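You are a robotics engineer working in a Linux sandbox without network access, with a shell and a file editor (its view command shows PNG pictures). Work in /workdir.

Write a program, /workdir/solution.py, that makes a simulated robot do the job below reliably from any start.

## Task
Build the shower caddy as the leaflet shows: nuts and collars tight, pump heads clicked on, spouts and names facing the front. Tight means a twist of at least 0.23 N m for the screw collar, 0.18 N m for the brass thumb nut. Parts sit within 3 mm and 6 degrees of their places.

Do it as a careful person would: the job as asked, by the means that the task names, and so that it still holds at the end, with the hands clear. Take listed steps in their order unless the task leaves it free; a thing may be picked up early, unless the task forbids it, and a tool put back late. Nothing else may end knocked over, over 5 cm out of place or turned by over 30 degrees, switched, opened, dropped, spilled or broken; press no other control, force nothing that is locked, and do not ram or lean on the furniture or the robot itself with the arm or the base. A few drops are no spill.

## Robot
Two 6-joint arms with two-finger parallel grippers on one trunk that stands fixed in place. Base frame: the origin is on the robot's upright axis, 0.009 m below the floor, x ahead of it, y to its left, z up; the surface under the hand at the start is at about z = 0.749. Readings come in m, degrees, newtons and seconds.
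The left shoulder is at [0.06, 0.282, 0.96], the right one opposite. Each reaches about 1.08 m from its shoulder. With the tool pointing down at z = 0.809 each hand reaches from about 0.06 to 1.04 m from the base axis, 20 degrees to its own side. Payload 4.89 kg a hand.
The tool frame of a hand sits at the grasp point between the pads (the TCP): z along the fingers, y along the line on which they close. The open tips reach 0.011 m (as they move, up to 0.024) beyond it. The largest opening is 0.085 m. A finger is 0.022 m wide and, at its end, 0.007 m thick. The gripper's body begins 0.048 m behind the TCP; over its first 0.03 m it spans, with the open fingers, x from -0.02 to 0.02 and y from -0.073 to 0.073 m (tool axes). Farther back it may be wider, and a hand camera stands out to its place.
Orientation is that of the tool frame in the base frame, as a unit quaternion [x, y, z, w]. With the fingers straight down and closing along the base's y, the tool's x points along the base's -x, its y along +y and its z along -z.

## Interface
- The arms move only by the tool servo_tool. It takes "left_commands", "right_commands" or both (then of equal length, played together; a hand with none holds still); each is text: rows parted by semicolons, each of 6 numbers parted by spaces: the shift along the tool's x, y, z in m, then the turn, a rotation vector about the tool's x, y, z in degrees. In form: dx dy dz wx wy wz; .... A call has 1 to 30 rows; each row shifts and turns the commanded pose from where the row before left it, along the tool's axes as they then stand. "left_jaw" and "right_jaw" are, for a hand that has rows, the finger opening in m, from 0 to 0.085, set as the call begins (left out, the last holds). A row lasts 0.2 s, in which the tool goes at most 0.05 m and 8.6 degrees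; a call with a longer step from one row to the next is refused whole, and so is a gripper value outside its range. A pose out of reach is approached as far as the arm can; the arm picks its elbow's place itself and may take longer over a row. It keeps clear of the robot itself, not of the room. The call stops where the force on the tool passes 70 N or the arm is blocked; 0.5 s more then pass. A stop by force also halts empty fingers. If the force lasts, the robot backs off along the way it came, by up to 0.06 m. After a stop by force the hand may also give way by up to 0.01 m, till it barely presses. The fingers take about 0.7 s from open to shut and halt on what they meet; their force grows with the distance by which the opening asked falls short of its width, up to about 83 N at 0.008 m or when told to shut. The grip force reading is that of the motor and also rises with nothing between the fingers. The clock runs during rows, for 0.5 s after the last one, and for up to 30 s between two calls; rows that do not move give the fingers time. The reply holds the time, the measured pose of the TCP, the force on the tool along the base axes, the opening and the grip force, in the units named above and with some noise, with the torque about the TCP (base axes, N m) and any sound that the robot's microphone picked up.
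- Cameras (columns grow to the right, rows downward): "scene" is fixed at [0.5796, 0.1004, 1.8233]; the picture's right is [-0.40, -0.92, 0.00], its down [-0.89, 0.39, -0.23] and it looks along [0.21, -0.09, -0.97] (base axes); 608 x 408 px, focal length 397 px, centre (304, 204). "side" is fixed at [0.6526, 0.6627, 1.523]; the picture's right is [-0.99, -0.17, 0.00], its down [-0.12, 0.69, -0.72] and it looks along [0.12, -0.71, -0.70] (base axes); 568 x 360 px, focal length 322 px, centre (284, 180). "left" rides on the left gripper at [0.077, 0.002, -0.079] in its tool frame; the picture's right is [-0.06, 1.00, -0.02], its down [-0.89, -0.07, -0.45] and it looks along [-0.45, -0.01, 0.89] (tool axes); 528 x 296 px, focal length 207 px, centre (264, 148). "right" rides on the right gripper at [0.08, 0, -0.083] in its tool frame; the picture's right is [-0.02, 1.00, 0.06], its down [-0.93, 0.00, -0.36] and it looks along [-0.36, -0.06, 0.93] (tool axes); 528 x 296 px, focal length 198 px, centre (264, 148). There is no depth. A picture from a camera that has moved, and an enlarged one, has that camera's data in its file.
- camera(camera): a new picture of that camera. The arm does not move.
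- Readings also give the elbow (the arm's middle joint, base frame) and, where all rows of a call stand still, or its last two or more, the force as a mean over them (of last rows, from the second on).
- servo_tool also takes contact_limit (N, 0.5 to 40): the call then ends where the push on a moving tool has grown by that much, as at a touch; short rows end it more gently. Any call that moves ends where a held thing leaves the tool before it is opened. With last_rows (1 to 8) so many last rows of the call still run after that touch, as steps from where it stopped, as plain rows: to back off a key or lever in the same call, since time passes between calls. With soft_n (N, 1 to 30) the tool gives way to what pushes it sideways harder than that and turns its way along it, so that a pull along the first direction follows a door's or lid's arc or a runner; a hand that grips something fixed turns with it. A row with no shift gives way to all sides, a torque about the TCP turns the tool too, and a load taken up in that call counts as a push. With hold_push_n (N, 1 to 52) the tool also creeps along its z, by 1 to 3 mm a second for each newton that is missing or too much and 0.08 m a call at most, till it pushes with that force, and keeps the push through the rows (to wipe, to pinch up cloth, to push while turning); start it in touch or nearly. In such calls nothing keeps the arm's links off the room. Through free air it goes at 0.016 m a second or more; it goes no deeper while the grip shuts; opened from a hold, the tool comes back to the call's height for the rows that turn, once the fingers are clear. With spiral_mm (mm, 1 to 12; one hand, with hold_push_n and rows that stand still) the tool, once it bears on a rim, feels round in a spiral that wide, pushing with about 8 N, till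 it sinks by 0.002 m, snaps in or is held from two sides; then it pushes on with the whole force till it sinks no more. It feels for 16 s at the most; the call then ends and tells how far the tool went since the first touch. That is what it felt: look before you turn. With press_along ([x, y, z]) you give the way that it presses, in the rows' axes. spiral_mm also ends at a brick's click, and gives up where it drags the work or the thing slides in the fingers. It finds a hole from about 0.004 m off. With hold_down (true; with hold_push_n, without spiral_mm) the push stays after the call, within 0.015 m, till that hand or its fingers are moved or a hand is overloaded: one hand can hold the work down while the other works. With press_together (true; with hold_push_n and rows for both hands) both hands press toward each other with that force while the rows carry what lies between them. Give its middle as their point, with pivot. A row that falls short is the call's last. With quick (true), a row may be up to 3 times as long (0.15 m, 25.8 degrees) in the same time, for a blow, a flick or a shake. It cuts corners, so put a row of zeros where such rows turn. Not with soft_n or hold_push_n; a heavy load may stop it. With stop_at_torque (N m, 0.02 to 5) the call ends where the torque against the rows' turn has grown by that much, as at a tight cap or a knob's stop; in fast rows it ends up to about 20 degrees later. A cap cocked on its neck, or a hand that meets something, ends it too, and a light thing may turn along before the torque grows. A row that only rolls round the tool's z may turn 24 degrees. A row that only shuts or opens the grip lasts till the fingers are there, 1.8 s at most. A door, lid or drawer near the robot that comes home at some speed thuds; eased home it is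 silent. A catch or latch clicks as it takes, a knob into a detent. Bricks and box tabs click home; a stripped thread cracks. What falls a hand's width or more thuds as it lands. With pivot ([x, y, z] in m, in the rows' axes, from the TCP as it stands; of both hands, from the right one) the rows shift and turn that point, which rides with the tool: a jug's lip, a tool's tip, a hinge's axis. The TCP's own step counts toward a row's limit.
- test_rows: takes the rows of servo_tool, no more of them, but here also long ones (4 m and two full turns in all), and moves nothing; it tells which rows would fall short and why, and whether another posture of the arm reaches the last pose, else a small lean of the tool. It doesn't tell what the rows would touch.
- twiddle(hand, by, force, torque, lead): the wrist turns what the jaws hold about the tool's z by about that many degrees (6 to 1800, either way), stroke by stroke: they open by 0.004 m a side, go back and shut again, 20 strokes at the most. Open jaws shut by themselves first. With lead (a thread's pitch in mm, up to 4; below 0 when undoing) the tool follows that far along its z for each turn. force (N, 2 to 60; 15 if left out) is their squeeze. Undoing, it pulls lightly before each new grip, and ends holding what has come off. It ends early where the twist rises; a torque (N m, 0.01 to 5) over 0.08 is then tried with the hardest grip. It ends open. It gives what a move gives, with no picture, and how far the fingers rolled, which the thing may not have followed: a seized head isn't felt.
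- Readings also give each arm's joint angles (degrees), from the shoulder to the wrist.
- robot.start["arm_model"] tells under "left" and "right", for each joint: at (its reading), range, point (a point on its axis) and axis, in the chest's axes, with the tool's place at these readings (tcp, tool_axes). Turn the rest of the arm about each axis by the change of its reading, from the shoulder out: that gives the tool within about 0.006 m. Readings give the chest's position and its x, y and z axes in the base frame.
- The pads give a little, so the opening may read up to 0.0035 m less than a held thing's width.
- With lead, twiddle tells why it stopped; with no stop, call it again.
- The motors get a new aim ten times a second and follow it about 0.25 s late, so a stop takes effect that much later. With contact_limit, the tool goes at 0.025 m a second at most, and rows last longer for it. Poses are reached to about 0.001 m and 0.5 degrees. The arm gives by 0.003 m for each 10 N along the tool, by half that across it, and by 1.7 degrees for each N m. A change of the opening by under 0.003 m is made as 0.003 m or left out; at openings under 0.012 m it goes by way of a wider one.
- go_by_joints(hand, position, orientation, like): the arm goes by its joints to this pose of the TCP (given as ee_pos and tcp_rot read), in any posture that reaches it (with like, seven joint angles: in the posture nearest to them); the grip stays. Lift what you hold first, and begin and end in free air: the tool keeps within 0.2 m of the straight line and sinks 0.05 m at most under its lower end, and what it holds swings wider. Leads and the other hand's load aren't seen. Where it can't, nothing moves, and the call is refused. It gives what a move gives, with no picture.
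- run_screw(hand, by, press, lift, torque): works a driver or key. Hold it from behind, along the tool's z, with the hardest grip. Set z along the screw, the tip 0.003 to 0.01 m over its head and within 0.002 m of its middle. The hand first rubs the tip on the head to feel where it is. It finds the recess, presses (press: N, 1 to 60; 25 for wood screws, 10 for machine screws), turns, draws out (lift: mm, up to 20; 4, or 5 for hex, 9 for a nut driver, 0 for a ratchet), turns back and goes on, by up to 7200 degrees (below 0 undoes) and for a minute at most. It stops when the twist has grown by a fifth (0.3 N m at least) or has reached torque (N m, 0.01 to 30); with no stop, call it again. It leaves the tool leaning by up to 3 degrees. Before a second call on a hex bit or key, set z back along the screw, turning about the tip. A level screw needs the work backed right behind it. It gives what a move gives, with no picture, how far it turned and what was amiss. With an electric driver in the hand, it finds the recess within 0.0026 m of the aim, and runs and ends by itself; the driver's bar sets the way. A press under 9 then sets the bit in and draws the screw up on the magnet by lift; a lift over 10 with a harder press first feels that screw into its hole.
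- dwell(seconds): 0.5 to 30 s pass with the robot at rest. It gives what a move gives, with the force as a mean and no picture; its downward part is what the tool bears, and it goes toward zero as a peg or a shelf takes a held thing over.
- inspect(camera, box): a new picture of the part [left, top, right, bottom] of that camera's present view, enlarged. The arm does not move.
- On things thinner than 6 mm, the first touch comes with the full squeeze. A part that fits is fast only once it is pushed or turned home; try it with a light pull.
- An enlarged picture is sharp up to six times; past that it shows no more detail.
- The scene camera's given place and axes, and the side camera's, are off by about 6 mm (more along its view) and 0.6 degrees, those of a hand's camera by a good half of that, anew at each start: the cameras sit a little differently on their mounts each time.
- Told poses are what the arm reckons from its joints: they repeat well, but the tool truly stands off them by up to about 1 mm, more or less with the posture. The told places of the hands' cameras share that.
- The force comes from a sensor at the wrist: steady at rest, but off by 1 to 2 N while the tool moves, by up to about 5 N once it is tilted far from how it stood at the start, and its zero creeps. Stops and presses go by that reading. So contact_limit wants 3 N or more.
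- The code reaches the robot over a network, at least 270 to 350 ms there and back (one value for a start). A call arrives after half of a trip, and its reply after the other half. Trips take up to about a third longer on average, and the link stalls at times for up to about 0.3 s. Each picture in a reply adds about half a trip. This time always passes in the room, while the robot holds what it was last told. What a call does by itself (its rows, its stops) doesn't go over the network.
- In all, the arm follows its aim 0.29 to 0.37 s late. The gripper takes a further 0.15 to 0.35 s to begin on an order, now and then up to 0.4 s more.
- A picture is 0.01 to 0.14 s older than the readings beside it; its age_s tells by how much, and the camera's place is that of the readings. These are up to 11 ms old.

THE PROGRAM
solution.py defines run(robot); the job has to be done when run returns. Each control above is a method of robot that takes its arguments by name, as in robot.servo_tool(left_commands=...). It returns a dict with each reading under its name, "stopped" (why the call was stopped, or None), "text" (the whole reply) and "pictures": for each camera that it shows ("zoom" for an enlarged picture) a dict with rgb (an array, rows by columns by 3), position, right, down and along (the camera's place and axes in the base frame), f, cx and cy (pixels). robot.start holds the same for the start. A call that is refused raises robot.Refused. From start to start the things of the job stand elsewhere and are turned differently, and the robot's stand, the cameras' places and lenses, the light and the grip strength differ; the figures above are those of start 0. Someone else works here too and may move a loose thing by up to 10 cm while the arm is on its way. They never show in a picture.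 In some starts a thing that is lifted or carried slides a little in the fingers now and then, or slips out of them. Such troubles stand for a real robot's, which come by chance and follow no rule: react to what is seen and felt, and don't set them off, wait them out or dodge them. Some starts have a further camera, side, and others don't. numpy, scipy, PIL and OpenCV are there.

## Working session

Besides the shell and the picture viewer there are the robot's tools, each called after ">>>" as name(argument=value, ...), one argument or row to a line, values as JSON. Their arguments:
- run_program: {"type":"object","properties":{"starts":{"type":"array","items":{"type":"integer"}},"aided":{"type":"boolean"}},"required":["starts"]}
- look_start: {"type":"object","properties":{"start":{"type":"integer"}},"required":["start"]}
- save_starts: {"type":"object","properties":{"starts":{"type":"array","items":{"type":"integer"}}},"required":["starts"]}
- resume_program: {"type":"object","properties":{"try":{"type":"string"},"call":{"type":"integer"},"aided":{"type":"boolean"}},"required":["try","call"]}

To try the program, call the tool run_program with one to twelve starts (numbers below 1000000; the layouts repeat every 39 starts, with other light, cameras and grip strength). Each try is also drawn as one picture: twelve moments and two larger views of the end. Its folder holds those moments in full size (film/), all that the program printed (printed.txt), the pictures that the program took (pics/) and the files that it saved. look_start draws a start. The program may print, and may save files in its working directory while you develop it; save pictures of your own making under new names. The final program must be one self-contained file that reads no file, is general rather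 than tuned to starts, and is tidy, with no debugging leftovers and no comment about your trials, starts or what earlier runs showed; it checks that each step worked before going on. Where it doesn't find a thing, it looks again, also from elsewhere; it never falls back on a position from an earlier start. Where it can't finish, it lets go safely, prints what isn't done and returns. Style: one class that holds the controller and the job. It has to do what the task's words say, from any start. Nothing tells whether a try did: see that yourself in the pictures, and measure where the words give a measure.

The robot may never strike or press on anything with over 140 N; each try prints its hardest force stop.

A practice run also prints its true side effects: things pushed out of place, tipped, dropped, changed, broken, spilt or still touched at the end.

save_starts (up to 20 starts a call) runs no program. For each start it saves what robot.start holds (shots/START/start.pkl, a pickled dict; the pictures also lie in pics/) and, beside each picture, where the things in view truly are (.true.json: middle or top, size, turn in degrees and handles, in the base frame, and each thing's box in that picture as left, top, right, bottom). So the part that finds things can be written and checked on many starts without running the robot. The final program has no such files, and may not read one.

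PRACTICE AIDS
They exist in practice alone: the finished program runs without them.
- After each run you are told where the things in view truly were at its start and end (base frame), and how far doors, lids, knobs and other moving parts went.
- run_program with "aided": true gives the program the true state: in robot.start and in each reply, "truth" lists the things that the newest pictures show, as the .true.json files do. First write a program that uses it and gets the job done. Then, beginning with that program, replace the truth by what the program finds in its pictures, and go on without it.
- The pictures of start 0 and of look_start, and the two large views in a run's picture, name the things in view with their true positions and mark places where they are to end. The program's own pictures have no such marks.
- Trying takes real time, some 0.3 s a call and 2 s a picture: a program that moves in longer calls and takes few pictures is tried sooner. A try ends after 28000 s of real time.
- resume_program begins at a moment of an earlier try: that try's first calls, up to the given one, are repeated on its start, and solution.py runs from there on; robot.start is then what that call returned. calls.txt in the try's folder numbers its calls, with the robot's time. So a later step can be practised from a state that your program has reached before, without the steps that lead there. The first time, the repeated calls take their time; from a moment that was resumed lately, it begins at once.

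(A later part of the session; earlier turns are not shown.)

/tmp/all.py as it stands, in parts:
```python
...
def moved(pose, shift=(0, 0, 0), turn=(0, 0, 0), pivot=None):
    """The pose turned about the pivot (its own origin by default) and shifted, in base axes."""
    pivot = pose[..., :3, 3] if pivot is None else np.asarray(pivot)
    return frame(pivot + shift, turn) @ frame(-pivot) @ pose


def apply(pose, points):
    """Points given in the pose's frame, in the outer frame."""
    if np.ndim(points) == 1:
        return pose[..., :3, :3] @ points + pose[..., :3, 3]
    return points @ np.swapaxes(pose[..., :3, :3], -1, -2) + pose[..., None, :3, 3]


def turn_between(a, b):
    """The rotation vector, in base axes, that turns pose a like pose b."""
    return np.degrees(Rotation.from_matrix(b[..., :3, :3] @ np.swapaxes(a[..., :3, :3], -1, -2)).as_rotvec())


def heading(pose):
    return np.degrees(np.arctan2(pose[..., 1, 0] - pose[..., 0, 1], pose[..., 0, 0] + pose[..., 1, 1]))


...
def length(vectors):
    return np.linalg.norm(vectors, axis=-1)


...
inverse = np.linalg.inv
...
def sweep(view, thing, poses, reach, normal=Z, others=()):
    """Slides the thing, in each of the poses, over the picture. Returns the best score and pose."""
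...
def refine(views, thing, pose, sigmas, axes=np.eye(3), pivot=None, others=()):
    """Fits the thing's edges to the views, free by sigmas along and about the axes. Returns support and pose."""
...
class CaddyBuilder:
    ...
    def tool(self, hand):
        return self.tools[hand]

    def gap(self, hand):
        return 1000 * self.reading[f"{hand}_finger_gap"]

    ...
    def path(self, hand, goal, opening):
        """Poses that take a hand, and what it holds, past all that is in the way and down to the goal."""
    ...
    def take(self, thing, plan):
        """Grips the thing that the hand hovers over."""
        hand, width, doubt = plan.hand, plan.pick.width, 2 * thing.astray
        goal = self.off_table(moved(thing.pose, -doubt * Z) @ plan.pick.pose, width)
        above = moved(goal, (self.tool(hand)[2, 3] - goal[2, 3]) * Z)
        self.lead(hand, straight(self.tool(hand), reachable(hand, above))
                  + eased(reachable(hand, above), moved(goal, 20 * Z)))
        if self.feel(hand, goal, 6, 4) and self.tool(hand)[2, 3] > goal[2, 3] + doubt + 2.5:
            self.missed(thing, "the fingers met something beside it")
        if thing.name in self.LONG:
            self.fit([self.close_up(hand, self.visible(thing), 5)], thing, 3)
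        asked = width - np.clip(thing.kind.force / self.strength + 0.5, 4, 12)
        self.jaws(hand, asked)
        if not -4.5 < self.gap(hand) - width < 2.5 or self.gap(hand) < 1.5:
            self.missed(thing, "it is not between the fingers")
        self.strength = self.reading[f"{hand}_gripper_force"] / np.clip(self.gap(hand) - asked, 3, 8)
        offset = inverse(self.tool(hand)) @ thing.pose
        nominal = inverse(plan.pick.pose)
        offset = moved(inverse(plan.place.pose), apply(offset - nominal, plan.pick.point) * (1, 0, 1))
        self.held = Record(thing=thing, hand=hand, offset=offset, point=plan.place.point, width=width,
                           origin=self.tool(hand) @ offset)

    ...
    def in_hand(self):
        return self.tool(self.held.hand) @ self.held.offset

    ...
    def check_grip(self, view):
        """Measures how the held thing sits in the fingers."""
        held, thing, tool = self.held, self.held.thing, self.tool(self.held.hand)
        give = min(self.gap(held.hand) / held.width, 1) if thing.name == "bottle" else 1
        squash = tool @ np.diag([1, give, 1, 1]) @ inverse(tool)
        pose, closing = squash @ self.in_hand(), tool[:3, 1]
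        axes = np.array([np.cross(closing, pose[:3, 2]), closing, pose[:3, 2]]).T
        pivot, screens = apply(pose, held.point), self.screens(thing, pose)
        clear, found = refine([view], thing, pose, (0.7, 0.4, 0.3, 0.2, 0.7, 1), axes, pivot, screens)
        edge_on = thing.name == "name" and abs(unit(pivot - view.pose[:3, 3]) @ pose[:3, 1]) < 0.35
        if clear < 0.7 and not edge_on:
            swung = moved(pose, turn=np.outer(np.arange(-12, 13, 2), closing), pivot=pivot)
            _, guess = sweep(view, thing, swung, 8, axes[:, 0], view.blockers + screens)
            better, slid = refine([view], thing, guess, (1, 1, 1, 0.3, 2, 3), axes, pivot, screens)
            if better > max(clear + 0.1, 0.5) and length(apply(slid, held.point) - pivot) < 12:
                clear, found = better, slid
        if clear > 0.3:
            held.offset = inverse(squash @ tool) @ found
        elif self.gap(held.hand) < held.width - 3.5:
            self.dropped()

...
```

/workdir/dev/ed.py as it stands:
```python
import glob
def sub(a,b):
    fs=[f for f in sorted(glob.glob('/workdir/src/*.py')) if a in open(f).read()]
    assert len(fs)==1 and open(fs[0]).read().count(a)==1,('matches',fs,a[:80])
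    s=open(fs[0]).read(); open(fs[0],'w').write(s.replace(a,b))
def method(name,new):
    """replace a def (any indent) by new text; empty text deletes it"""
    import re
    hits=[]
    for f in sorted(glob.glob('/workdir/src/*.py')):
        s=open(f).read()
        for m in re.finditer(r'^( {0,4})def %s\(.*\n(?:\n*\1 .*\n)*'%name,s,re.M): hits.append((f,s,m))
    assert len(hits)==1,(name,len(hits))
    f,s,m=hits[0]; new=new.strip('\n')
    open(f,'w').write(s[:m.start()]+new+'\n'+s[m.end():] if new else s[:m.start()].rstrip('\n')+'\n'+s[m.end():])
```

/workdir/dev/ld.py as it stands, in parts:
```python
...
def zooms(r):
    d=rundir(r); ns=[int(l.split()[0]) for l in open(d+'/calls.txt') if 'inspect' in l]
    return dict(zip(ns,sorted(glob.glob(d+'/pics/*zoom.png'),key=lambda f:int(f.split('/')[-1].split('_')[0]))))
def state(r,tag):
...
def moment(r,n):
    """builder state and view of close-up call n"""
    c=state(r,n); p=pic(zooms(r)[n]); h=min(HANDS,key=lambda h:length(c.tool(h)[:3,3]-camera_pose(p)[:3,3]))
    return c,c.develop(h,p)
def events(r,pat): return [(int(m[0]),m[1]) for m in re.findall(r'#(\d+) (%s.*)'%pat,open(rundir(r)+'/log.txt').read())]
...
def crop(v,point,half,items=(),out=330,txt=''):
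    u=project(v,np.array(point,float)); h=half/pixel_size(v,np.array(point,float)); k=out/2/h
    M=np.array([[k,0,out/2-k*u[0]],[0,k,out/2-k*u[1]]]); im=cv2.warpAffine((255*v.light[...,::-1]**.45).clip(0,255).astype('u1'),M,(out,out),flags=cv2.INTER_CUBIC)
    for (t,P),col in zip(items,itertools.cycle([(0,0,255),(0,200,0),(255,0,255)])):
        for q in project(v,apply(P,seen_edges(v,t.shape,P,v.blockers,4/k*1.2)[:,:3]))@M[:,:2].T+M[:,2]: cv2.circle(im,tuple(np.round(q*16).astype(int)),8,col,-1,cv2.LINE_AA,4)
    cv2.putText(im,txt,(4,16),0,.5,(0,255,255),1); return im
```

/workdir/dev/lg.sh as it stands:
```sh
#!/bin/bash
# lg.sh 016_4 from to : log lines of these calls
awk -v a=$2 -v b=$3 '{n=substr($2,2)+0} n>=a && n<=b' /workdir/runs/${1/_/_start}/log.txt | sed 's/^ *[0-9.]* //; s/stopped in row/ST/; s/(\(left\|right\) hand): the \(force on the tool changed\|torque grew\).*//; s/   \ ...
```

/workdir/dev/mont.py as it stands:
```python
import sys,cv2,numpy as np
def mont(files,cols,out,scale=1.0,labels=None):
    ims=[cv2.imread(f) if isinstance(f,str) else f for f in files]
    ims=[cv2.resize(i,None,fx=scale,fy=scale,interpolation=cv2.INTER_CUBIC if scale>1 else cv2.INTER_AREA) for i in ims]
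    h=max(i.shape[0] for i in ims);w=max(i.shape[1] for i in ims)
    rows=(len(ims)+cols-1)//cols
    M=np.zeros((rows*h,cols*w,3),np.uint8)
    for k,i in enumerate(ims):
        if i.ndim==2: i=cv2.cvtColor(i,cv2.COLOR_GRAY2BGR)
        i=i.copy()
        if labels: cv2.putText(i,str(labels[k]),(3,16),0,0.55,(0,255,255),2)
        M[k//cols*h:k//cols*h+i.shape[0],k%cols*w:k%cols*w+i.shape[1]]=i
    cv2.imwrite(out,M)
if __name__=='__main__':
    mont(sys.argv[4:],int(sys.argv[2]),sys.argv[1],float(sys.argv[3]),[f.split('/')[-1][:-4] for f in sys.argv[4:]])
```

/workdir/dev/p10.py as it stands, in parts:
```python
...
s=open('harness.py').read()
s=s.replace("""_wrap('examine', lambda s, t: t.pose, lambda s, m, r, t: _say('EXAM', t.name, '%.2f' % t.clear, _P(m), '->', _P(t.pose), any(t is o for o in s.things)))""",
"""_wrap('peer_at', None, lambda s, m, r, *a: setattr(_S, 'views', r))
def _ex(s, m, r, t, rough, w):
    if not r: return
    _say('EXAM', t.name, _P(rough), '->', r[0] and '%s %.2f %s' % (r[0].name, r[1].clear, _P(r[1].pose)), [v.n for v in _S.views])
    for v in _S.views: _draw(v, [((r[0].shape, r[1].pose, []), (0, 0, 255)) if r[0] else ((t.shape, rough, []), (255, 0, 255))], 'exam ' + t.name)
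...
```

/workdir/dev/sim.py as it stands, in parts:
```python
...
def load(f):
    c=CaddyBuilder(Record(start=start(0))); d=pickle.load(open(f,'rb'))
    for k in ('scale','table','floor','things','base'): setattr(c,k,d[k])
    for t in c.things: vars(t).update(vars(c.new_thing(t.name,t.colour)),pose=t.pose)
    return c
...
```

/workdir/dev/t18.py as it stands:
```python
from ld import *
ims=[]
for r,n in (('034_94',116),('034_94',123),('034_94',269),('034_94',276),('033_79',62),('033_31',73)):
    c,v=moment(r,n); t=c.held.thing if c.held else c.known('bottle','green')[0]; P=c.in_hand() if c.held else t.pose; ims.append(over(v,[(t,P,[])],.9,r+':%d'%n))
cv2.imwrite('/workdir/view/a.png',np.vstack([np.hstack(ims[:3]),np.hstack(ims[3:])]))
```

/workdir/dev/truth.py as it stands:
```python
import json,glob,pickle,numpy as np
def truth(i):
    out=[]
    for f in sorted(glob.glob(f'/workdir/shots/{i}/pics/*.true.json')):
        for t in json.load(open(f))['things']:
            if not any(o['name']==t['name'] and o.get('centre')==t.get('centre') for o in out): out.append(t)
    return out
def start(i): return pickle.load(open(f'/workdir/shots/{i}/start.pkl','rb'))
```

```bash
cd /workdir/dev; sed -i "/^n1=/d; s/('034_101',n1)/('033_79',62)/" t18.py; python3 t18.py; ./lg.sh 034_94 105 132 200
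```

```text
#105 l 2 [844.2 118.8 782.2] F [0.1 0.3 -0.2] T -0.03 -0.02 -0.01 gap 38.9 46 e52 s-71
#106 l 3 conta=4 [844.2 118.3 780.5] F [-0.1 0.2 0.1] T -0.1 -0.04 -0.02 gap 38.9 46 e52 s-71 ST 3 
#106 feel True [-0.3 -0.8 4.1]
#107 l 3 conta=8 [844.5 118.6 778.1] F [-0.3 -1.7 3.1] T -0.4 -0.13 -0.02 gap 38.9 47 e53 s-71
#107 feel False [0.3 0.3 1.7]
#107 SEEK True [-0.2 -1.4 0.7] [-0.4 -0. -0.2]
#108 l 1 left_=0.0479 [844.4 119.4 776.4] F [0. 0.3 0.7] T -0.03 -0.01 0.0 gap 47.7 0 e53 s-71
#109 l 3 [844.5 119.1 816.5] F [-0.3 0.4 0.1] T -0.05 -0.04 0.0 gap 47.7 0 e52 s-71
#111 l 4 [895.8 186.6 816.3] F [-0.4 0.3 0.3] T -0.03 -0.06 -0.01 gap 47.7 0 e42 s-76
#112 fit tray light 0.91 [844.3 118.9 743.1] h-83.0 t0.0 moved [-0.4 0.7 0.3] [-0. 0. -0.] [110, 112]
#112 == STEP bottle green [-70. 28. 6.] real 358 cpu 65
#112 HOVER bottle green [754.2 608.7 735.3] h31.1 t0.1 left tilt 0 closing 90 180 at [0. 0. 122.1] cost 2
#113 l 22 left_=0.0399 [723.2 659.6 914.3] F [-0.6 0.6 0.1] T -0.07 -0.07 0.0 gap 39.7 0 e80 s0
#115 l 4 [754.1 608.4 911.5] F [0. 1.1 0.5] T -0.15 0.01 -0.01 gap 39.7 0 e78 s5
#116 fit bottle green 0.87 [753.6 608.1 736.4] h30.6 t0.0 moved [-0.7 -0.6 1.1] [-0. -0.1 -0.5] [116, 114]
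#117 l 4 [753.7 608.1 892.6] F [-0.6 0.2 0.2] T -0.02 -0.1 0.0 gap 39.7 0 e79 s5
#118 l 5 conta=6 [753.9 608.1 873.3] F [0. 0.2 0.7] T -0.02 0.01 0.01 gap 39.7 0 e80 s4
#118 feel False [0.4 0. 0.4]
#119 l 1 left_=0.0211 [753.9 608. 873.5] F [-0.3 0.3 0.7] T -0.03 -0.04 0.01 gap 25.2 43 e80 s4
#120 l 22 [900.1 141. 904.4] F [-0.4 0. 3.8] T 0.03 0.05 0.0 gap 25.2 38 e25 s17
#122 l 4 [892.8 199.4 903.5] F [-0.1 -1.7 4.7] T -0.34 -0.06 0.0 gap 25.2 39 e38 s13
#123 grip bottle 0.49 foot [-0.6 -0.7 -0.1] [0.2 -0.2 -0.8]
#123 fit base light 0.83 [871.6 121.4 736.2] h-83.0 t0.0 moved [-0.1 -0.1 -0.1] [-0. 0. -0.] [123, 121]
#124 l 1 [892.9 201.4 902.7] F [-1.1 1.7 16.2] T -0.27 -0.07 0.02 gap 25.2 38 e38 s12
#125 l 13 conta=4 [893.2 201.7 902.6] F [0.1 -0.5 1.7] T -0.14 -0.13 -0.03 gap 25.2 39 e37 s12 ST 3 
#125 feel True [0.7 1.3 23.9]
#126 l 12 conta=8 [892.1 201.3 891.1] F [-0.5 -0.4 1.4] T 0.01 -0.02 0.01 gap 25.2 39 e39 s12 ST 10 
#126 feel True [-1.1 -0.4 12.4]
#127 l 7 conta=8 [892.7 201.2 891.1] F [-0.7 0. 0.9] T -0.05 -0.09 0.0 gap 25.2 39 e38 s12 ST 5 
#127 feel True [0.6 -0.1 12.4]
#128 l 2 [891.9 201.4 892.9] F [-0.2 2.6 0.1] T 0.23 -0.18 0.06 gap 25.2 39 e39 s12
#129 l 8 conta=4 [892.1 200.9 890.7] F [-0.3 1.3 1.3] T 0.14 -0.02 0.02 gap 25.2 38 e39 s12 ST 4 
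#129 feel True [-0.4 0.5 12. ]
#130 l 6 conta=8 [892. 201.1 890.8] F [0. 0.7 1.3] T 0.07 -0.04 0.01 gap 25.2 39 e39 s12 ST 4 
#130 feel True [-0.1 0.2 12.1]
#131 l 2 [893. 200.4 893. ] F [-0.4 1. 0. ] T 0.07 -0.04 0.02 gap 25.2 39 e38 s12
#132 l 8 conta=4 [892.8 200.2 890.9] F [-0.5 0.8 0.4] T 0.0 -0.06 0.0 gap 25.2 39 e38 s12 ST 4 
#132 feel True [-0. -0.2 12.2]
```

View /workdir/view/a.png

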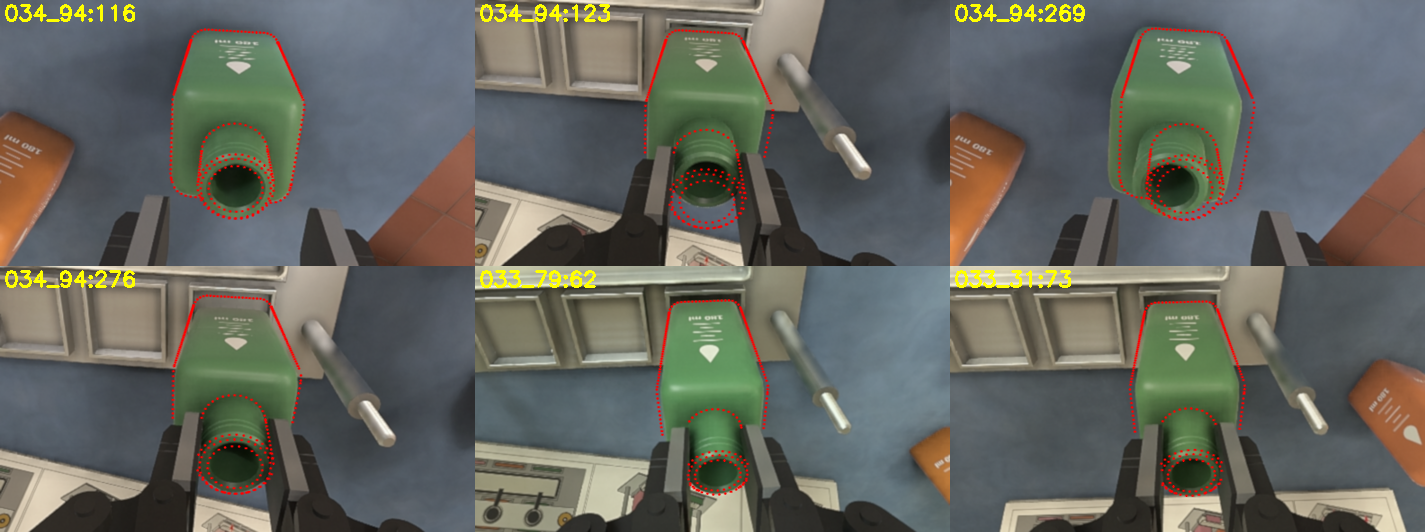

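```bash
cd /workdir; cat src/b_parts.py; sed -n 1,270p src/c_vision.py
```

```text
# ---------------------------------------------------------------- the kit, at its nominal size

COLUMNS = (-70, 0, 70)
POSTS = (-126, 126)
ROW, TRAY_ROW, NAME_ROW = 28, -25.1, -58.1

SHAPES = {
    "base": block(142, 66, 0, 6)
    + block(103.35, 21.3, 6, 12, y=TRAY_ROW) + hollow(101.2, 19.15, 6, 12, y=TRAY_ROW)
    + sum((block(27.35, 27.35, 6, 18, x, ROW) + hollow(24.95, 24.95, 6, 18, x, ROW)
           + block(29.2, 5.2, 6, 14, x, NAME_ROW) + hollow(26.9, 2.95, 6, 14, x, NAME_ROW) for x in COLUMNS), [])
    + sum((turned([(6, 7), (106, 7), (106, 3), (130, 3)], x, ROW) for x in POSTS), []),
    "tray": block(100, 18, 0, 18, r=6) + hollow(98, 16, 2, 18, r=4),
    "bottle": turned([(0, 6.6), (2, 8.6), (89.6, 8.6), (93.9, 7.5), (97.1, 4.4), (98.2, 0.1)], a=15.5, b=15.5)
    + turned([(98.2, 12), (121.6, 12), (122.6, 11)]) + bore(8.5, 60, 122.6),
    "plate": block(138, 21, 0, 6) + sum((bore(13.35, 0, 6, x) for x in COLUMNS), [])
    + sum((bore(3.42, 0, 6, x) for x in POSTS), []),
    "nut": turned([(0, 7), (5, 7), (5, 11.7), (6, 12.7), (14, 12.7), (15, 11.7)]) + bore(3.2, 0, 15),
    "pump": turned([(0, 2.5), (65, 2.5), (77, 7.5), (101.5, 7.5), (101.5, 10), (103.5, 10), (103.5, 11.6),
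                    (105.5, 11.6), (105.5, 6.5), (121, 6.5), (123, 5), (123, 3.5), (139, 3.5), (140, 2.5)]),
    "collar": turned([(0, 15), (1, 16), (14.6, 16), (15.6, 15)]) + bore(7.2, 12, 15.6)
    + turned([(0, 13), (12, 13)], sign=-2),
    "head": turned([(0, 10.5), (9, 10.5), (17, 11.6), (19.5, 10.9)]) + block(3.7, 17.5, 13, 17.6, y=-25.7),
    "name": block(26, 2, 0, 28),
    "caddy": block(142, 66, 0, 34) + block(96, 26, 34, 176, y=ROW) + block(139, 13, 34, 130, y=ROW),
    "groove": block(70, 18, -6, 8) + hollow(70, 2.8, 0.01, 8),
    "rack": block(90, 18, 101, 111) + block(5, 18, 8, 101, x=85) + block(5, 18, 8, 101, x=-85)
    + block(90, 28, 0, 8),
}


def grip(point, closing, width, room, cost=0, flip=0, roll=0, tilt=50):
    """A pinch at a point, along each closing direction, that may reach `room` past it and lean by up to `tilt`.

    With flip 180 it comes from below; with roll 90 it closes on the thing's top and bottom.
    """
    return Record(point=np.array(point, float), closing=np.atleast_1d(closing), width=width, room=room,
                  cost=cost, flip=flip, roll=roll, tilts=range(-tilt, tilt + 1, 5))


def sideways(point, closing, width, room, roll=0):
    """The same pinch from either side, for a thing that has fallen over."""
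    return [grip(point, closing, width, room, 40, flip, roll) for flip in (90, -90)]


def kind(colour, sides, grips=(), force=60, entry=0, seated=5, play=0.55, doubt=(1.5, 1.5, 0), push=4, stands=(0,),
         lies=()):
    """What is known of a kind of part.

    sides: in how many turns it looks the same; entry: how far above its seat it meets its guide; seated: below what
    height it is in; play: its clearance there; doubt: by how many times the play its aim may be off along x and y and,
    at its ends, by a turn; stands: heights at which it may stand at first; lies: turns into which it may fall.
    """
    return Record(colour=colour, sides=sides, grips=grips, force=force, entry=entry, seated=seated, play=play,
                  doubt=np.array(doubt), push=push, stands=stands, lies=lies)


ROUND = 36
ANY, LEVEL = range(0, 180, 10), (-20, 0, 20)
KINDS = {
    "base": kind("light", 1, [grip((0, -1.45, 9.5), 90, 9, 2.7)]
                 + [grip((x, ROW, 95), range(0, 180, 20), 14, 12) for x in POSTS], force=200, entry=40),
    "caddy": kind("light", 1),
    "plate": kind("light", 2, [grip((x, 0, 3.5), 90, 42, 2.8, abs(x) / 6) for x in (0, -35, 35, -70, 70)]
                  + [grip((x, 0, 3.5), 0, 43.3, 2.8, 200, tilt=5) for x in (-35, 35)],
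                  entry=24, doubt=(1.5, 1.5, 1), stands=(12, 0)),
    "tray": kind("light", 2, [grip((x, 0, 16), 90, 36, 3.2, abs(x) / 6) for x in (0, -40, 40)]
                 + [grip((0, 0, 12), 90, 36, 8, 15)],
                 force=28, entry=6, seated=2.8, play=0.8, doubt=(1.8, 1.3, 1)),
    "rack": kind("wood", 2),
    "groove": kind("wood", 2),
    "bottle": kind(None, 4, [grip((0, 0, z), flats, 24, 9, 2 * (z - 113) + cost) for z in (113, 118)
                             for flats, cost in (((0, 90), 0), ((30, 60, 120, 150), 6))]
                   + sideways((0, 0, 70), (0, 90), 48.2, 10),
                   force=45, entry=12, play=0.8, doubt=(1.5, 1.5, 1), lies=(90 * X,)),
    "pump": kind("light", ROUND, [grip((0, 0, 114), ANY, 13, 7), grip((0, 0, 132), ANY, 7, 7, 25)]
                 + sideways((0, 0, 35), LEVEL, 5, 4) + sideways((0, 0, 84), LEVEL, 15, 6)
                 + sideways((0, 0, 118), LEVEL, 13, 6),
                 entry=104, play=1.5, push=10, stands=(10,), lies=(85 * X,)),
    "name": kind(None, 1, [grip((0, 0, 22), 0, 52, 6), grip((0, 0, 25), 0, 52, 4, 5)]
                 + [grip((x, 0, 22), 90, 4, 7, 25 + abs(x)) for x in (0, -15, 15)]
                 + [hold for z in (5, 14, 23) for hold in sideways((0, 0, z), 0, 52, 1.3)]
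                 + [hold for x in (-15, 0, 15) for hold in sideways((x, 0, 14), 0, 28, 1.3, roll=90)],
                 force=35, entry=8, seated=3.5, play=0.8, doubt=(0.8, 2.2, 0.5), stands=(6, 0), lies=(90 * X, -90 * X)),
    "head": kind("dark", 1, [grip((0, 0, 12), (-11.25, 11.25), 24, 8)]
                 + [grip((0, -15.8, 15.5), 90, 54.8, 3.5 + 4 * (not flip), 20, flip=flip) for flip in (0, 180)]
                 + sideways((0, -15.8, 15.5), 90, 54.8, 4),
                 entry=4, seated=2.8, lies=(180 * Y, 21 * X, 90 * Y, -90 * Y)),
    "collar": kind("dark", ROUND, [grip((0, 0, 8), ANY, 31.6, 6.5, flip=flip) for flip in (0, 180)]
                   + sideways((0, 0, 8), LEVEL, 31.6, 8),
                   entry=38, lies=(180 * X, 90 * X)),
    "nut": kind("brass", ROUND, [grip((0, 0, 10), ANY, 24.8, 8.3), grip((0, 0, 10), ANY, 24.8, 4, flip=180)]
                + sideways((0, 0, 10), LEVEL, 24.8, 8),
                entry=12, lies=(180 * X, 90 * X, 46 * X)),
}
POINT = Record(name="point", kind=kind(None, 1, [grip((0, 0, 0), ANY, 0, 0.01)]), shape=np.array(block(1, 1, -1, 0)))


def leaflet(colours):
    """The steps in their order. place: where in the base's frame the part is let go; host: what guides it there;
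    sink: how far it is then screwed or pressed down."""
    def step(name, place, host, colour=None, sink=0, pitch=0, torque=0):
        return Record(name=name, colour=colour, place=np.array(place, float), host=host, sink=sink, pitch=pitch,
                      torque=torque, done=False)

    return [step("tray", (0, TRAY_ROW, 6), "base"),
            *(step("bottle", (x, ROW, 6), "base", colour) for x, colour in zip(COLUMNS, colours)),
            step("plate", (0, ROW, 106), "base"),
            *(step("nut", (x, ROW, 118), "plate", sink=6, pitch=1, torque=0.18) for x in POSTS),
            *(step("pump", (x, ROW, 25.5), "bottle") for x in COLUMNS),
            *(step("collar", (x, ROW, 127.6), "pump", sink=6, pitch=3, torque=0.23) for x in COLUMNS),
            *(step("head", (x, ROW, 162), "pump", sink=6.5) for x in COLUMNS),
            *(step("name", (x, NAME_ROW, 6), "base", colour) for x, colour in zip(COLUMNS, colours))]


# ---------------------------------------------------------------- pictures

def camera_pose(picture):
    axes = np.array([picture["right"], picture["down"], picture["along"]]).T
    return frame(1000 * np.asarray(picture["position"]), np.degrees(Rotation.from_matrix(axes).as_rotvec()))


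def new_view(camera, picture):
    """A picture with its camera data, its log colours and the direction of its edges at every pixel."""
    light = cv2.GaussianBlur((picture["rgb"].astype(np.float32) / 255) ** 2.2, (0, 0), 0.7)
    gx, gy = (cv2.Sobel(perceived(light), -1, i, 1 - i, scale=1 / 8) for i in (1, 0))
    xx, xy, yy = (cv2.GaussianBlur(g.sum(2), (0, 0), 0.8) for g in (gx * gx, gx * gy, gy * gy))
    noise = float(np.percentile((xx + yy)[::3, ::3], 30)) + 0.05
    r, g, b = np.moveaxis(np.log(255 * light ** (1 / 2.2) + 4), -1, 0)
    told = camera_pose(picture)
    return Record(camera=camera, light=light, tone=np.dstack([r - b, g - (r + b) / 2, (r + g + b) / 3]),
                  grain=np.dstack([xx - yy, 2 * xy]) / (xx + yy + 4 * noise)[..., None], noise=noise ** 0.5,
                  told=told, pose=told, f=picture["f"], centre=np.array([picture["cx"], picture["cy"]]) - 0.5,
                  size=np.array(light.shape[1::-1]), tool=None, blockers=[], masks={}, heed=None)


def perceived(light):
    return 255 * (np.maximum(light, 0) + 0.001) ** 0.25


def shade(view, colour):
    """The pixels of a colour. Tones are redness and greenness relative to grey, brightness relative to the table."""
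    if colour not in view.masks:
        red, green, bright = np.moveaxis(view.tone, -1, 0)
        redder, greener = red - view.wood[0], green - view.wood[1]
        grey = (red > 0.58 * view.blue[0]) & (red < 0.19) & (abs(green) < 0.085)
        blue = (abs(red - view.blue[0] - 0.02) < 0.13) & (abs(green - view.blue[1]) < 0.06)
        orange = (redder > 0.1) & (green < 0.38 * red - 0.17)
        view.masks = {name: mask.astype(np.uint8) for name, mask in {
            "table": blue & (abs(bright + 0.1) < 0.6),
            "light": grey & (bright > -0.15),
            "dark": (grey & (bright < 0.05)) | ((red < 0) & (abs(green) < 0.09) & (bright < -0.7)),
            "green": (green > 0.11) & (green > 0.55 * red),
            "pink": (green < -0.06) & (red > 0) & (redder < 0.08),
            "orange": orange,
            "brass": orange | ((red > 0.2) & (greener > 0.035 - 0.13 * abs(redder)) & (green < 0.7 * red)),
            "wood": (red > 0.13) & (abs(redder) < 0.45) & (abs(greener - 0.2 * redder) < 0.12),
        }.items()}
    return view.masks[colour]


def commonest(tones, guess):
    """The middle of the cluster of tones that lies nearest to a guess."""
    for spread in (0.3, 0.2, 0.1):
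        guess = np.median([guess, *tones[length((tones - guess) * (1.3, 2)) < spread]], axis=0)
    return guess


def heeding(view, heed):
    """A view in which the edges count only by this share at each pixel."""
    heed = np.float32(0.1 + 0.9 * heed)
    return Record(**dict(vars(view), grain=view.grain * heed[..., None],
                         heed=heed if view.heed is None else heed * view.heed))


def focused(view, thing, pose):
    """A near view of a name plate with those edges played down that do not border on its colour."""
    size = thing.radius / pixel_size(view, pose[:3, 3])
    if thing.name != "name" or size < 55 or shade(view, thing.colour).sum() < 0.04 * size ** 2:
        return view
    return heeding(view, cv2.dilate(shade(view, thing.colour), np.ones((7, 7))))


def project(view, points, pose=None):
    pose = view.pose if pose is None else pose
    local = (points - pose[:3, 3]) @ pose[:3, :3]
    return view.centre + view.f * local[..., :2] / np.maximum(local[..., 2:], 5)


def sight(view, pixel, through, normal=Z):
    """Where a pixel's ray meets the plane through a point."""
    ray = view.pose[:3, :3] @ np.r_[(pixel - view.centre) / view.f, 1]
    return view.pose[:3, 3] + ray * ((through - view.pose[:3, 3]) @ normal) / (ray @ normal)


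def pixel_size(view, point):
    return max((point - view.pose[:3, 3]) @ view.pose[:3, 2], 60) / view.f


def within(view, pixels, margin=2):
    return np.all((pixels >= margin) & (pixels <= view.size - 1 - margin), axis=-1)


def sample(image, pixels, mode=cv2.INTER_LINEAR):
    grid = np.asarray(pixels, np.float32).reshape(len(pixels), -1, 2)
    values = cv2.remap(image, grid, None, mode, borderMode=cv2.BORDER_REPLICATE)
    return values.reshape(pixels.shape[:-1] + image.shape[2:])


def fill(canvas, outlines, value):
    """Paints the convex hull of each set of pixels."""
    for pixels in outlines:
        corners = np.round(16 * np.clip(pixels, -9000, 9000)).astype(np.int32)
        cv2.fillConvexPoly(canvas, cv2.convexHull(corners), value, shift=4)
    return canvas


def seen_edges(view, shape, pose, others=(), spacing=4):
    """The edges of a shape, in its own frame, that neither it nor the other (shape, pose) pairs hide."""
    eye = view.pose[:3, 3]
    middle = apply(pose, Z * shape[:, 5].max() / 2)
    found = edges(shape, apply(inverse(pose), eye), max(spacing * pixel_size(view, middle), 0.4))
    found = found[within(view, project(view, apply(pose, found[:, :3])))]
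    for body, place in [(shape, pose), *others]:
        back = inverse(place)
        found = found[~hidden(body, apply(back @ pose, found[:, :3]), apply(back, eye))]
    return found


def edge_pixels(view, found, pose, camera=None):
    """Where edge points fall in a view, and their normals there."""
    pixels = project(view, apply(pose, found[:, :3]), camera)
    along = unit(project(view, apply(pose, found[:, :3] + 0.1 * found[:, 3:]), camera) - pixels)
    return pixels, along[..., ::-1] * (-1, 1)


def doubled(normals):
    return np.stack([normals[..., 0] ** 2 - normals[..., 1] ** 2, 2 * normals[..., 0] * normals[..., 1]], axis=-1)


def support(view, found, poses):
    """From 0 to 1, for one pose or each of several: how well the picture shows these edges."""
    if len(found) < 12:
        return 0.0
    pixels, normals = edge_pixels(view, found, poses)
    return ((sample(view.grain, pixels) * doubled(normals)).sum(-1) * within(view, pixels)).mean(-1)


def nearest_edges(view, pixels, normals, spread):
    """How far along its normal the picture's edge lies from each pixel, and how clear that edge is."""
    offsets = np.arange(-2.5 * spread - 1, 2.5 * spread + 1.01, 0.25)
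    lines = pixels[:, None] + offsets[:, None] * normals[:, None]
    beside = (normals[:, ::-1] * (-1.5, 1.5))[:, None]
    profile = sum(sample(view.light, lines + k * beside, cv2.INTER_CUBIC) for k in (-1, 0, 1)) / 3
    slope, contrast = (length(ndimage.gaussian_filter1d(p, 2, axis=1, order=1))
                       for p in (profile, 4 * perceived(profile) / view.noise))
    if view.heed is not None:
        contrast *= sample(view.heed, lines) ** 2
    peaks = (slope == ndimage.maximum_filter1d(slope, 15, axis=1)) & (contrast > 1.5)
    score = (peaks * contrast ** 0.7 * np.exp(-0.5 * (offsets / spread) ** 2))[:, 1:-1]
    best, rows = score.argmax(1) + 1, np.arange(len(pixels))
    before, peak, after = (slope[rows, best + k] for k in (-1, 0, 1))
    between = np.clip(0.5 * (before - after) / np.minimum(before - 2 * peak + after, -1e-12), -1, 1)
    return offsets[best] + 0.25 * between, score.any(1) * np.minimum(contrast[rows, best] / 6, 1)


def adjust(sightings, place, sigmas, spreads):
    """Fits parameters with these prior sigmas to the (view, edges) sightings.

    place(x) gives, for each sighting, the pose of its edges and the pose of its camera.
    """
    sigmas = np.asarray(sigmas, float)
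    x = np.zeros(len(sigmas))

    def pixels_at(values):
        return np.vstack([project(view, apply(pose, found[:, :3]), camera)
                          for (view, found), (pose, camera) in zip(sightings, place(values * sigmas))])

    start = pixels_at(x)
    motion = np.stack([100 * (pixels_at(step) - start) for step in 0.01 * np.eye(len(x))], axis=-1)
    for spread in spreads:
        misses, normals, weights = [], [], []
        for (view, found), (pose, camera) in zip(sightings, place(x * sigmas)):
            pixels, across = edge_pixels(view, found, pose, camera)
            miss, clear = nearest_edges(view, pixels, across, spread)
            misses.append(miss)
            normals.append(across)
            weights.append(clear * min(1, 40 / len(clear)))
        misses, weights = np.concatenate(misses), np.concatenate(weights)
        slopes = (motion * np.vstack(normals)[..., None]).sum(1)
        step = np.zeros(len(x))
        for _ in range(6):
            trust = weights / (1 + ((misses - slopes @ step) / (0.5 * spread)) ** 2) / spread ** 2
            step = np.linalg.solve((slopes.T * trust) @ slopes + np.eye(len(x)), slopes.T @ (trust * misses) - x)
        x += step
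    return x * sigmas


def silhouette(view, thing, pose):
    return [project(view, apply(pose, hull)) for hull in thing.hulls]


def sweep(view, thing, poses, reach, normal=Z, others=()):
    """Slides the thing, in each of the poses, over the picture. Returns the best score and pose."""
    view, size = focused(view, thing, poses[0]), pixel_size(view, apply(poses[0], thing.middle))
    cell = max(1.0, np.clip(reach / 8, thing.radius / 120, thing.radius / 20) / size)
    colour = shade(view, thing.colour).astype(np.float32) - shade(view, "table")
    evidence = cv2.resize(np.dstack([view.grain * max(1, 0.6 * cell), colour]).astype(np.float32), None,
                          fx=1 / cell, fy=1 / cell, interpolation=cv2.INTER_AREA)
    span = int(reach / size / cell) + 1
    evidence = np.pad(cv2.GaussianBlur(evidence, (0, 0), 0.7), ((span, span + 2), (span, span + 2), (0, 0)))
    best = (-1.0, poses[0])
    for pose in poses:
        found = seen_edges(view, thing.shape, pose, others, 2 * cell)
        if len(found) < 12:
            continue
        pixels, normals = edge_pixels(view, found, pose)
        cells = ((pixels + 0.5) / cell).astype(int)
        low, high = cells.min(0), cells.max(0) + 1
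        lines = np.zeros((*(high - low)[::-1], 2), np.float32)
        np.add.at(lines, tuple((cells - low).T[::-1]), doubled(normals) / len(cells))
        area = fill(np.zeros(lines.shape[:2], np.float32),
                    [(outline + 0.5) / cell - 0.5 - low for outline in silhouette(view, thing, pose)], 1)
        area *= fill(np.zeros_like(area), [(pixels + 0.5) / cell - 0.5 - low], 1)
        template = np.dstack([lines, 0.5 * area / max(area.sum(), 1)]).astype(np.float32)
        window = evidence[low[1]:high[1] + 2 * span, low[0]:high[0] + 2 * span]
        _, score, _, where = cv2.minMaxLoc(cv2.matchTemplate(window, template, cv2.TM_CCORR))
        if score > best[0]:
            anchor = apply(pose, found[:, :3].mean(0))
            there = sight(view, project(view, anchor) + (np.array(where) - span) * cell, anchor, normal)
            best = (score, moved(pose, there - anchor))
    return best


def refine(views, thing, pose, sigmas, axes=np.eye(3), pivot=None, others=()):
    """Fits the thing's edges to the views, free by sigmas along and about the axes. Returns support and pose."""
    pivot = apply(pose, thing.middle) if pivot is None else pivot
    views = [focused(view, thing, pose) for view in views]
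    for spreads in ((4, 3, 2, 2), (1.5, 1, 1, 0.7)):
        sightings = [(view, seen_edges(view, thing.shape, pose, [*view.blockers, *others])) for view in views]
        sightings = [(view, found) for view, found in sightings if len(found) >= 12]
        if not sightings:
            return 0.0, pose

        def place(x, start=pose, count=len(sightings)):
            grown = frame(thing.middle) @ np.diag([1 + x[6]] * 3 + [1]) @ frame(-thing.middle)
            return [(moved(start, axes @ x[:3], axes @ x[3:6], pivot) @ grown, None)] * count

        pose = place(np.r_[adjust(sightings, place, (*sigmas, 0.01 if len(views) > 1 else 0.003), spreads)[:6], 0])[0][0]
    return np.average([support(view, found, pose) for view, found in sightings],
                      weights=[len(found) for _, found in sightings]), pose


def weakest(views, thing, pose, others):
    """The support of the thing's edges in that direction in which they have the least."""
    shown, expected = np.zeros((2, 2)), np.eye(2)
    for view in views:
        pixels, normals = edge_pixels(view, seen_edges(view, thing.shape, pose, [*view.blockers, *others]), pose)
        if len(pixels):
            shown += normals.T * (sample(view.grain, pixels) * doubled(normals)).sum(1) @ normals
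            expected += normals.T @ normals
    return np.linalg.eigvals(inverse(expected) @ shown).real.min()


def coverage(view, thing, pose, others):
    """The share of what a view shows of a thing that has its colour."""
    area = fill(np.zeros(view.size[::-1], np.uint8), silhouette(view, thing, pose), 1)
    pixels = np.argwhere(area)[::area.sum() // 600 + 1, ::-1]
    depth = min(pixel_size(view, corner) for corner in apply(pose, (thing.corners[::7] + thing.middle) / 2))
    points = depth * np.c_[pixels - view.centre, np.full(len(pixels), view.f)]
    shown = np.ones(len(pixels), bool)
    for shape, place in [*view.blockers, *others]:
        back = inverse(place) @ view.pose
        shown &= ~hidden(shape, apply(back, points), back[:3, 3])
    return shade(view, thing.colour)[tuple(pixels[shown].T[::-1])].sum() / max(shown.sum(), 0.4 * len(shown), 1)


def pad_edges(opening):
    """The clearest edges of the two finger pads, in the tool's frame."""
    lines = [((11, 1.6, -35), (11, 1.6, -5)), ((11, 6.65, -35), (11, 6.65, -5)), ((11, 2, -37.5), (11, 6.5, -37.5)),
             ((-11, 0, -30), (-11, 0, -5)), ((-7, 0, 0), (7, 0, 0))]
    return np.vstack([trace((np.array(line) + (0, opening / 2, tip(opening))) * (1, side, 1), 1)
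                      for line in lines for side in (1, -1)])
```

```bash
cd /workdir/dev; cat > t24.py <<'E'
from ld import *
out=[]
for d in sorted(glob.glob('/workdir/runs/03[034]_start*')):
    if not os.path.exists(d+'/calls.txt'): continue
    r=d.split('/')[-1].replace('_start','_'); z=zooms(r)
    for n,e in events(r,'grip bottle'):
        ns=[k for k in z if n-5<=k<=n and os.path.exists(d+'/ov/%04d.pkl'%k)]
        ns=[k for k in ns if state(r,k).held]
        if not ns: continue
        c,v=moment(r,ns[0]); held=c.held; thing=held.thing; tool=c.tool(held.hand)
        res=[]
        for give in (1,.97,.94,.91,.88,.85,.82):
            squash = tool @ np.diag([1, give, 1, 1]) @ inverse(tool)
            pose, closing = squash @ c.in_hand(), tool[:3, 1]
            axes = np.array([np.cross(closing, pose[:3, 2]), closing, pose[:3, 2]]).T
            pivot, screens = apply(pose, held.point), c.screens(thing, pose)
            res.append(refine([v], thing, pose, (0.7, 0.4, 0.3, 0.2, 0.7, 1), axes, pivot, screens)[0])
        print(r,ns[0],thing.colour[:3],'gap/w %.3f'%(c.gap(held.hand)/held.width),'F %d'%c.reading[held.hand+'_gripper_force'],'cl %d'%(heading(held.offset)%90),np.array(res),flush=True)
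E
python3 t24.py
```

```text
030_24 60 gre gap/w 0.913 F 39 cl 0 [0.45 0.6  0.69 0.72 0.7  0.61 0.55]
030_24 78 ora gap/w 0.913 F 32 cl 0 [0.42 0.6  0.7  0.73 0.72 0.61 0.54]
030_24 96 pin gap/w 0.913 F 32 cl 60 [0.52 0.68 0.72 0.73 0.58 0.48 0.45]
030_28 59 gre gap/w 0.960 F 44 cl 0 [0.69 0.72 0.61 0.54 0.47 0.42 0.37]
030_28 77 ora gap/w 0.960 F 43 cl 0 [0.72 0.75 0.7  0.61 0.51 0.43 0.37]
030_28 95 pin gap/w 0.960 F 36 cl 0 [0.68 0.69 0.56 0.51 0.44 0.4  0.34]
030_31 71 gre gap/w 0.880 F 30 cl 0 [0.31 0.51 0.62 0.72 0.73 0.64 0.56]
030_31 89 ora gap/w 0.880 F 29 cl 0 [0.34 0.55 0.69 0.75 0.74 0.71 0.58]
030_31 107 pin gap/w 0.880 F 28 cl 0 [0.46 0.56 0.73 0.76 0.71 0.57 0.49]
030_32 86 gre gap/w 0.946 F 50 cl 0 [0.69 0.75 0.77 0.69 0.61 0.52 0.42]
030_32 104 ora gap/w 0.946 F 40 cl 0 [0.77 0.8  0.79 0.67 0.61 0.48 0.41]
030_32 122 pin gap/w 0.946 F 34 cl 0 [0.78 0.8  0.72 0.56 0.5  0.42 0.39]
030_34 73 gre gap/w 0.895 F 31 cl 0 [0.45 0.51 0.66 0.72 0.71 0.59 0.49]
030_34 91 ora gap/w 0.895 F 31 cl 0 [0.5  0.54 0.71 0.75 0.74 0.6  0.55]
030_34 109 pin gap/w 0.895 F 27 cl 0 [0.33 0.43 0.59 0.67 0.66 0.54 0.52]
030_35 73 gre gap/w 0.958 F 43 cl 0 [0.59 0.68 0.67 0.57 0.5  0.44 0.35]
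030_35 91 ora gap/w 0.958 F 35 cl 0 [0.7  0.74 0.72 0.59 0.48 0.42 0.37]
030_35 109 pin gap/w 0.958 F 43 cl 0 [0.63 0.68 0.65 0.55 0.46 0.38 0.36]
030_37 83 gre gap/w 0.939 F 51 cl 0 [0.67 0.73 0.7  0.66 0.55 0.43 0.37]
030_37 101 ora gap/w 0.939 F 31 cl 0 [0.71 0.75 0.73 0.65 0.54 0.43 0.38]
030_37 119 pin gap/w 0.939 F 37 cl 0 [0.69 0.74 0.71 0.57 0.44 0.39 0.37]
030_38 105 gre gap/w 0.962 F 53 cl 0 [0.58 0.67 0.66 0.5  0.39 0.34 0.3 ]
030_38 123 ora gap/w 0.962 F 36 cl 0 [0.67 0.7  0.62 0.49 0.4  0.35 0.32]
030_38 141 pin gap/w 0.962 F 42 cl 0 [0.64 0.67 0.55 0.51 0.42 0.36 0.28]
033_31 71 gre gap/w 0.880 F 29 cl 0 [0.3  0.46 0.6  0.71 0.71 0.64 0.54]
033_31 89 ora gap/w 0.880 F 29 cl 0 [0.37 0.5  0.67 0.73 0.75 0.68 0.62]
033_31 107 pin gap/w 0.880 F 28 cl 0 [0.49 0.57 0.73 0.76 0.71 0.58 0.5 ]
033_37 95 gre gap/w 0.939 F 52 cl 0 [0.63 0.73 0.73 0.67 0.57 0.48 0.38]
033_37 113 ora gap/w 0.939 F 32 cl 0 [0.72 0.76 0.74 0.64 0.56 0.46 0.4 ]
033_37 131 pin gap/w 0.939 F 36 cl 0 [0.68 0.73 0.68 0.55 0.51 0.41 0.38]
033_78 73 gre gap/w 0.938 F 48 cl 0 [0.63 0.7  0.73 0.68 0.57 0.54 0.47]
033_78 91 ora gap/w 0.954 F 36 cl 0 [0.7  0.76 0.75 0.7  0.57 0.51 0.46]
033_78 109 pin gap/w 0.954 F 39 cl 0 [0.64 0.7  0.7  0.59 0.46 0.42 0.4 ]
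033_79 60 gre gap/w 0.905 F 38 cl 0 [0.43 0.56 0.69 0.72 0.65 0.56 0.45]
033_79 78 ora gap/w 0.922 F 25 cl 0 [0.49 0.69 0.74 0.75 0.67 0.56 0.48]
033_79 96 pin gap/w 0.905 F 38 cl 0 [0.4  0.59 0.7  0.74 0.71 0.64 0.53]
033_81 105 gre gap/w 0.951 F 46 cl 0 [0.71 0.77 0.77 0.74 0.63 0.56 0.46]
033_81 123 ora gap/w 0.951 F 34 cl 0 [0.79 0.81 0.79 0.69 0.59 0.52 0.46]
033_81 141 pin gap/w 0.951 F 41 cl 0 [0.69 0.71 0.67 0.57 0.52 0.48 0.44]
033_82 73 gre gap/w 0.939 F 44 cl 0 [0.67 0.71 0.69 0.59 0.55 0.47 0.43]
033_82 91 ora gap/w 0.955 F 30 cl 0 [0.68 0.75 0.75 0.61 0.55 0.43 0.37]
033_82 109 pin gap/w 0.939 F 44 cl 29 [0.72 0.73 0.63 0.53 0.47 0.44 0.41]
033_83 71 gre gap/w 0.958 F 44 cl 0 [0.71 0.71 0.61 0.52 0.47 0.41 0.37]
033_83 89 ora gap/w 0.958 F 30 cl 0 [0.71 0.7  0.69 0.6  0.47 0.38 0.36]
033_83 107 pin gap/w 0.958 F 50 cl 0 [0.7  0.73 0.6  0.57 0.38 0.36 0.33]
034_94 121 gre gap/w 0.971 F 38 cl 0 [0.31 0.41 0.43 0.43 0.4  0.34 0.27]
034_94 157 gre gap/w 0.971 F 38 cl 0 [0.45 0.49 0.56 0.53 0.47 0.28 0.22]
034_94 192 gre gap/w 0.971 F 38 cl 85 [0.45 0.52 0.6  0.57 0.42 0.3  0.26]
034_94 227 gre gap/w 0.971 F 38 cl 0 [0.41 0.46 0.45 0.38 0.38 0.34 0.27]
034_94 274 gre gap/w 0.971 F 40 cl 0 [0.4  0.48 0.54 0.53 0.52 0.47 0.39]
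034_94 293 ora gap/w 0.971 F 41 cl 0 [0.76 0.78 0.7  0.63 0.56 0.5  0.43]
034_94 311 pin gap/w 0.971 F 41 cl 0 [0.77 0.77 0.7  0.65 0.52 0.48 0.43]
```

```bash
cd /workdir/dev; cp -r ../src src_034; cat > p28.py <<'E'
from ed import *
sub('''            swung = moved(pose, turn=np.outer(np.arange(-12, 13, 2), closing), pivot=pivot)
            _, guess = sweep(view, thing, swung, 8, axes[:, 0], view.blockers + screens)
''','''            swung = moved(pose, turn=np.outer(np.arange(-12, 13, 2), closing), pivot=pivot)
            sunk = np.vstack([moved(swung, -depth * Z) for depth in (0, 4, 8, 12)])
            _, guess = sweep(view, thing, sunk, 7, axes[:, 0], view.blockers + screens)
''')
sub("length(apply(slid, held.point) - pivot) < 12:","length(apply(slid, held.point) - pivot + 5 * Z) < 13:")
E
cat > t25.py <<'E'
from ld import *
res={}
for d in sorted(glob.glob('/workdir/runs/03[034]_start*')+glob.glob('/workdir/runs/028_start*'))[int(sys.argv[2])::2]:
    if not os.path.exists(d+'/calls.txt'): continue
    r=d.split('/')[-1].replace('_start','_'); z=zooms(r)
    for n,e in events(r,'grip '):
        ns=[k for k in z if n-5<=k<=n and os.path.exists(d+'/ov/%04d.pkl'%k)]
        ns=[k for k in ns if state(r,k).held]
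        if not ns or float(e.split()[2])>.72: continue
        c,v=moment(r,ns[0]); P=c.in_hand(); t=c.held.thing; t0=time.time()
        try: c.check_grip(v)
        except RuntimeError: continue
        Q=c.in_hand(); res[r,ns[0],t.name]=np.r_[apply(Q,t.middle)-apply(P,t.middle),turn_between(P,Q),time.time()-t0]
pickle.dump(res,open('/tmp/cg_%s_%s.pkl'%tuple(sys.argv[1:3]),'wb'))
E
(python3 t25.py old 0 & python3 t25.py old 1; wait); python3 p28.py; (python3 t25.py new 0 & python3 t25.py new 1; wait)
cat > t26.py <<'E'
import pickle,numpy as np
np.set_printoptions(precision=1,suppress=True,linewidth=170)
L=lambda k:{**pickle.load(open('/tmp/cg_%s_0.pkl'%k,'rb')),**pickle.load(open('/tmp/cg_%s_1.pkl'%k,'rb'))}
a,b=L('old'),L('new'); print(len(a))
for k in sorted(a):
    if k in b and (abs(a[k]-b[k])[:6].max()>.7 or abs(b[k][:6]).max()>4): print(k,a[k],b[k])
E
python3 t26.py
```

```text
225
('028_19', 456, 'head') [ 0.5  0.5 -1.5 -2.1 -3.  -2.6  0.1] [ 0.1  1.  -0.9 -1.4 -1.9 -3.6  0.3]
('028_19', 516, 'head') [ 0.2  0.3 -1.9  4.4 -6.6 -0.3  0.1] [ 0.2  0.3 -1.9  4.4 -6.6 -0.3  0.3]
('028_48', 467, 'head') [-0.3  0.2 -0.3 -0.3 -0.4 -0.2  0.1] [ 0.4  0.1 -2.7 -6.  -7.2 -1.4  0.3]
('028_48', 577, 'head') [ 0.6 -0.4 -2.   4.7 -8.4  1.9  0.1] [ 0.5 -0.5 -1.9  4.5 -8.1  2.   0.3]
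('028_6', 605, 'name') [-0.1  0.6 -0.8  1.3 -0.  -0.1  0.1] [-0.1  0.5 -0.2 -0.2  0.  -0.1  0.2]
('028_72', 460, 'head') [-0.  -1.2 -1.5  1.9 -2.4  3.6  0.1] [-0.5 -0.7 -0.2  0.1 -0.2  0.9  0.3]
('030_35', 729, 'name') [ 2.6  0.2 -0.2 -0.4 -7.8 -1.5  0.1] [ 0.3 -0.4 -0.1 -0.1 -0.6 -0.2  0.2]
('030_38', 677, 'name') [ 0.3 -0.  -0.1  0.1 -0.9  0.1  0.1] [ 1.3  0.1 -2.2  1.2 -9.9 -0.6  0.2]
('033_78', 585, 'name') [ 0.6 -0.  -2.7  0.1 -3.1  0.2  0.1] [ 0.9 -0.  -2.5 -0.  -1.1  0.4  0.2]
('033_81', 899, 'name') [-0.5 -0.2 -1.1 -0.   0.8 -0.1  0.1] [-0.3 -0.1 -0.  -0.  -0.9 -0.1  0.2]
('034_94', 121, 'bottle') [-1.2  0.8  0.1  0.1  1.  -0.8  0.2] [ -1.8   0.5 -10.5  -0.    1.3  -2.7   0.5]
('034_94', 157, 'bottle') [-0.4  0.3  0.1 -0.   0.6 -0.3  0.2] [ -0.9   0.3 -12.9  -0.3   0.6  -0.6   0.5]
('034_94', 192, 'bottle') [-0.5  0.  -0.1 -0.1  0.1  0.4  0.2] [ -1.5  -0.8 -13.4  -0.3   0.7  -0.7   0.5]
```

```bash
cd /workdir/dev; cat > t27.py <<'E'
from ld import *
import ld
ims=[]
orig=refine
def spy(*a,**k):
    r=orig(*a,**k); print('   %.2f'%r[0],end=''); return r
ld.refine=spy
for r,n in (('030_38',677),('030_35',729),('033_78',585),('028_48',467),('028_19',516),('034_94',121)):
    c,v=moment(r,n); t=c.held.thing; P=c.in_hand(); print(r,n,end=''); c.check_grip(v); Q=c.in_hand(); print()
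    ims.append(crop(v,apply(P,t.middle),t.radius*1.3,[(t,P),(t,Q)],450,r+':%d'%n))
cv2.imwrite('/workdir/view/a.png',np.vstack([np.hstack(ims[:3]),np.hstack(ims[3:])]))
E
python3 t27.py
```

```text
030_38 677   0.54   0.68
030_35 729   0.54   0.55
033_78 585   0.30   0.54
028_48 467   0.36   0.54
028_19 516   0.39   0.55
034_94 121   0.40   0.68
```

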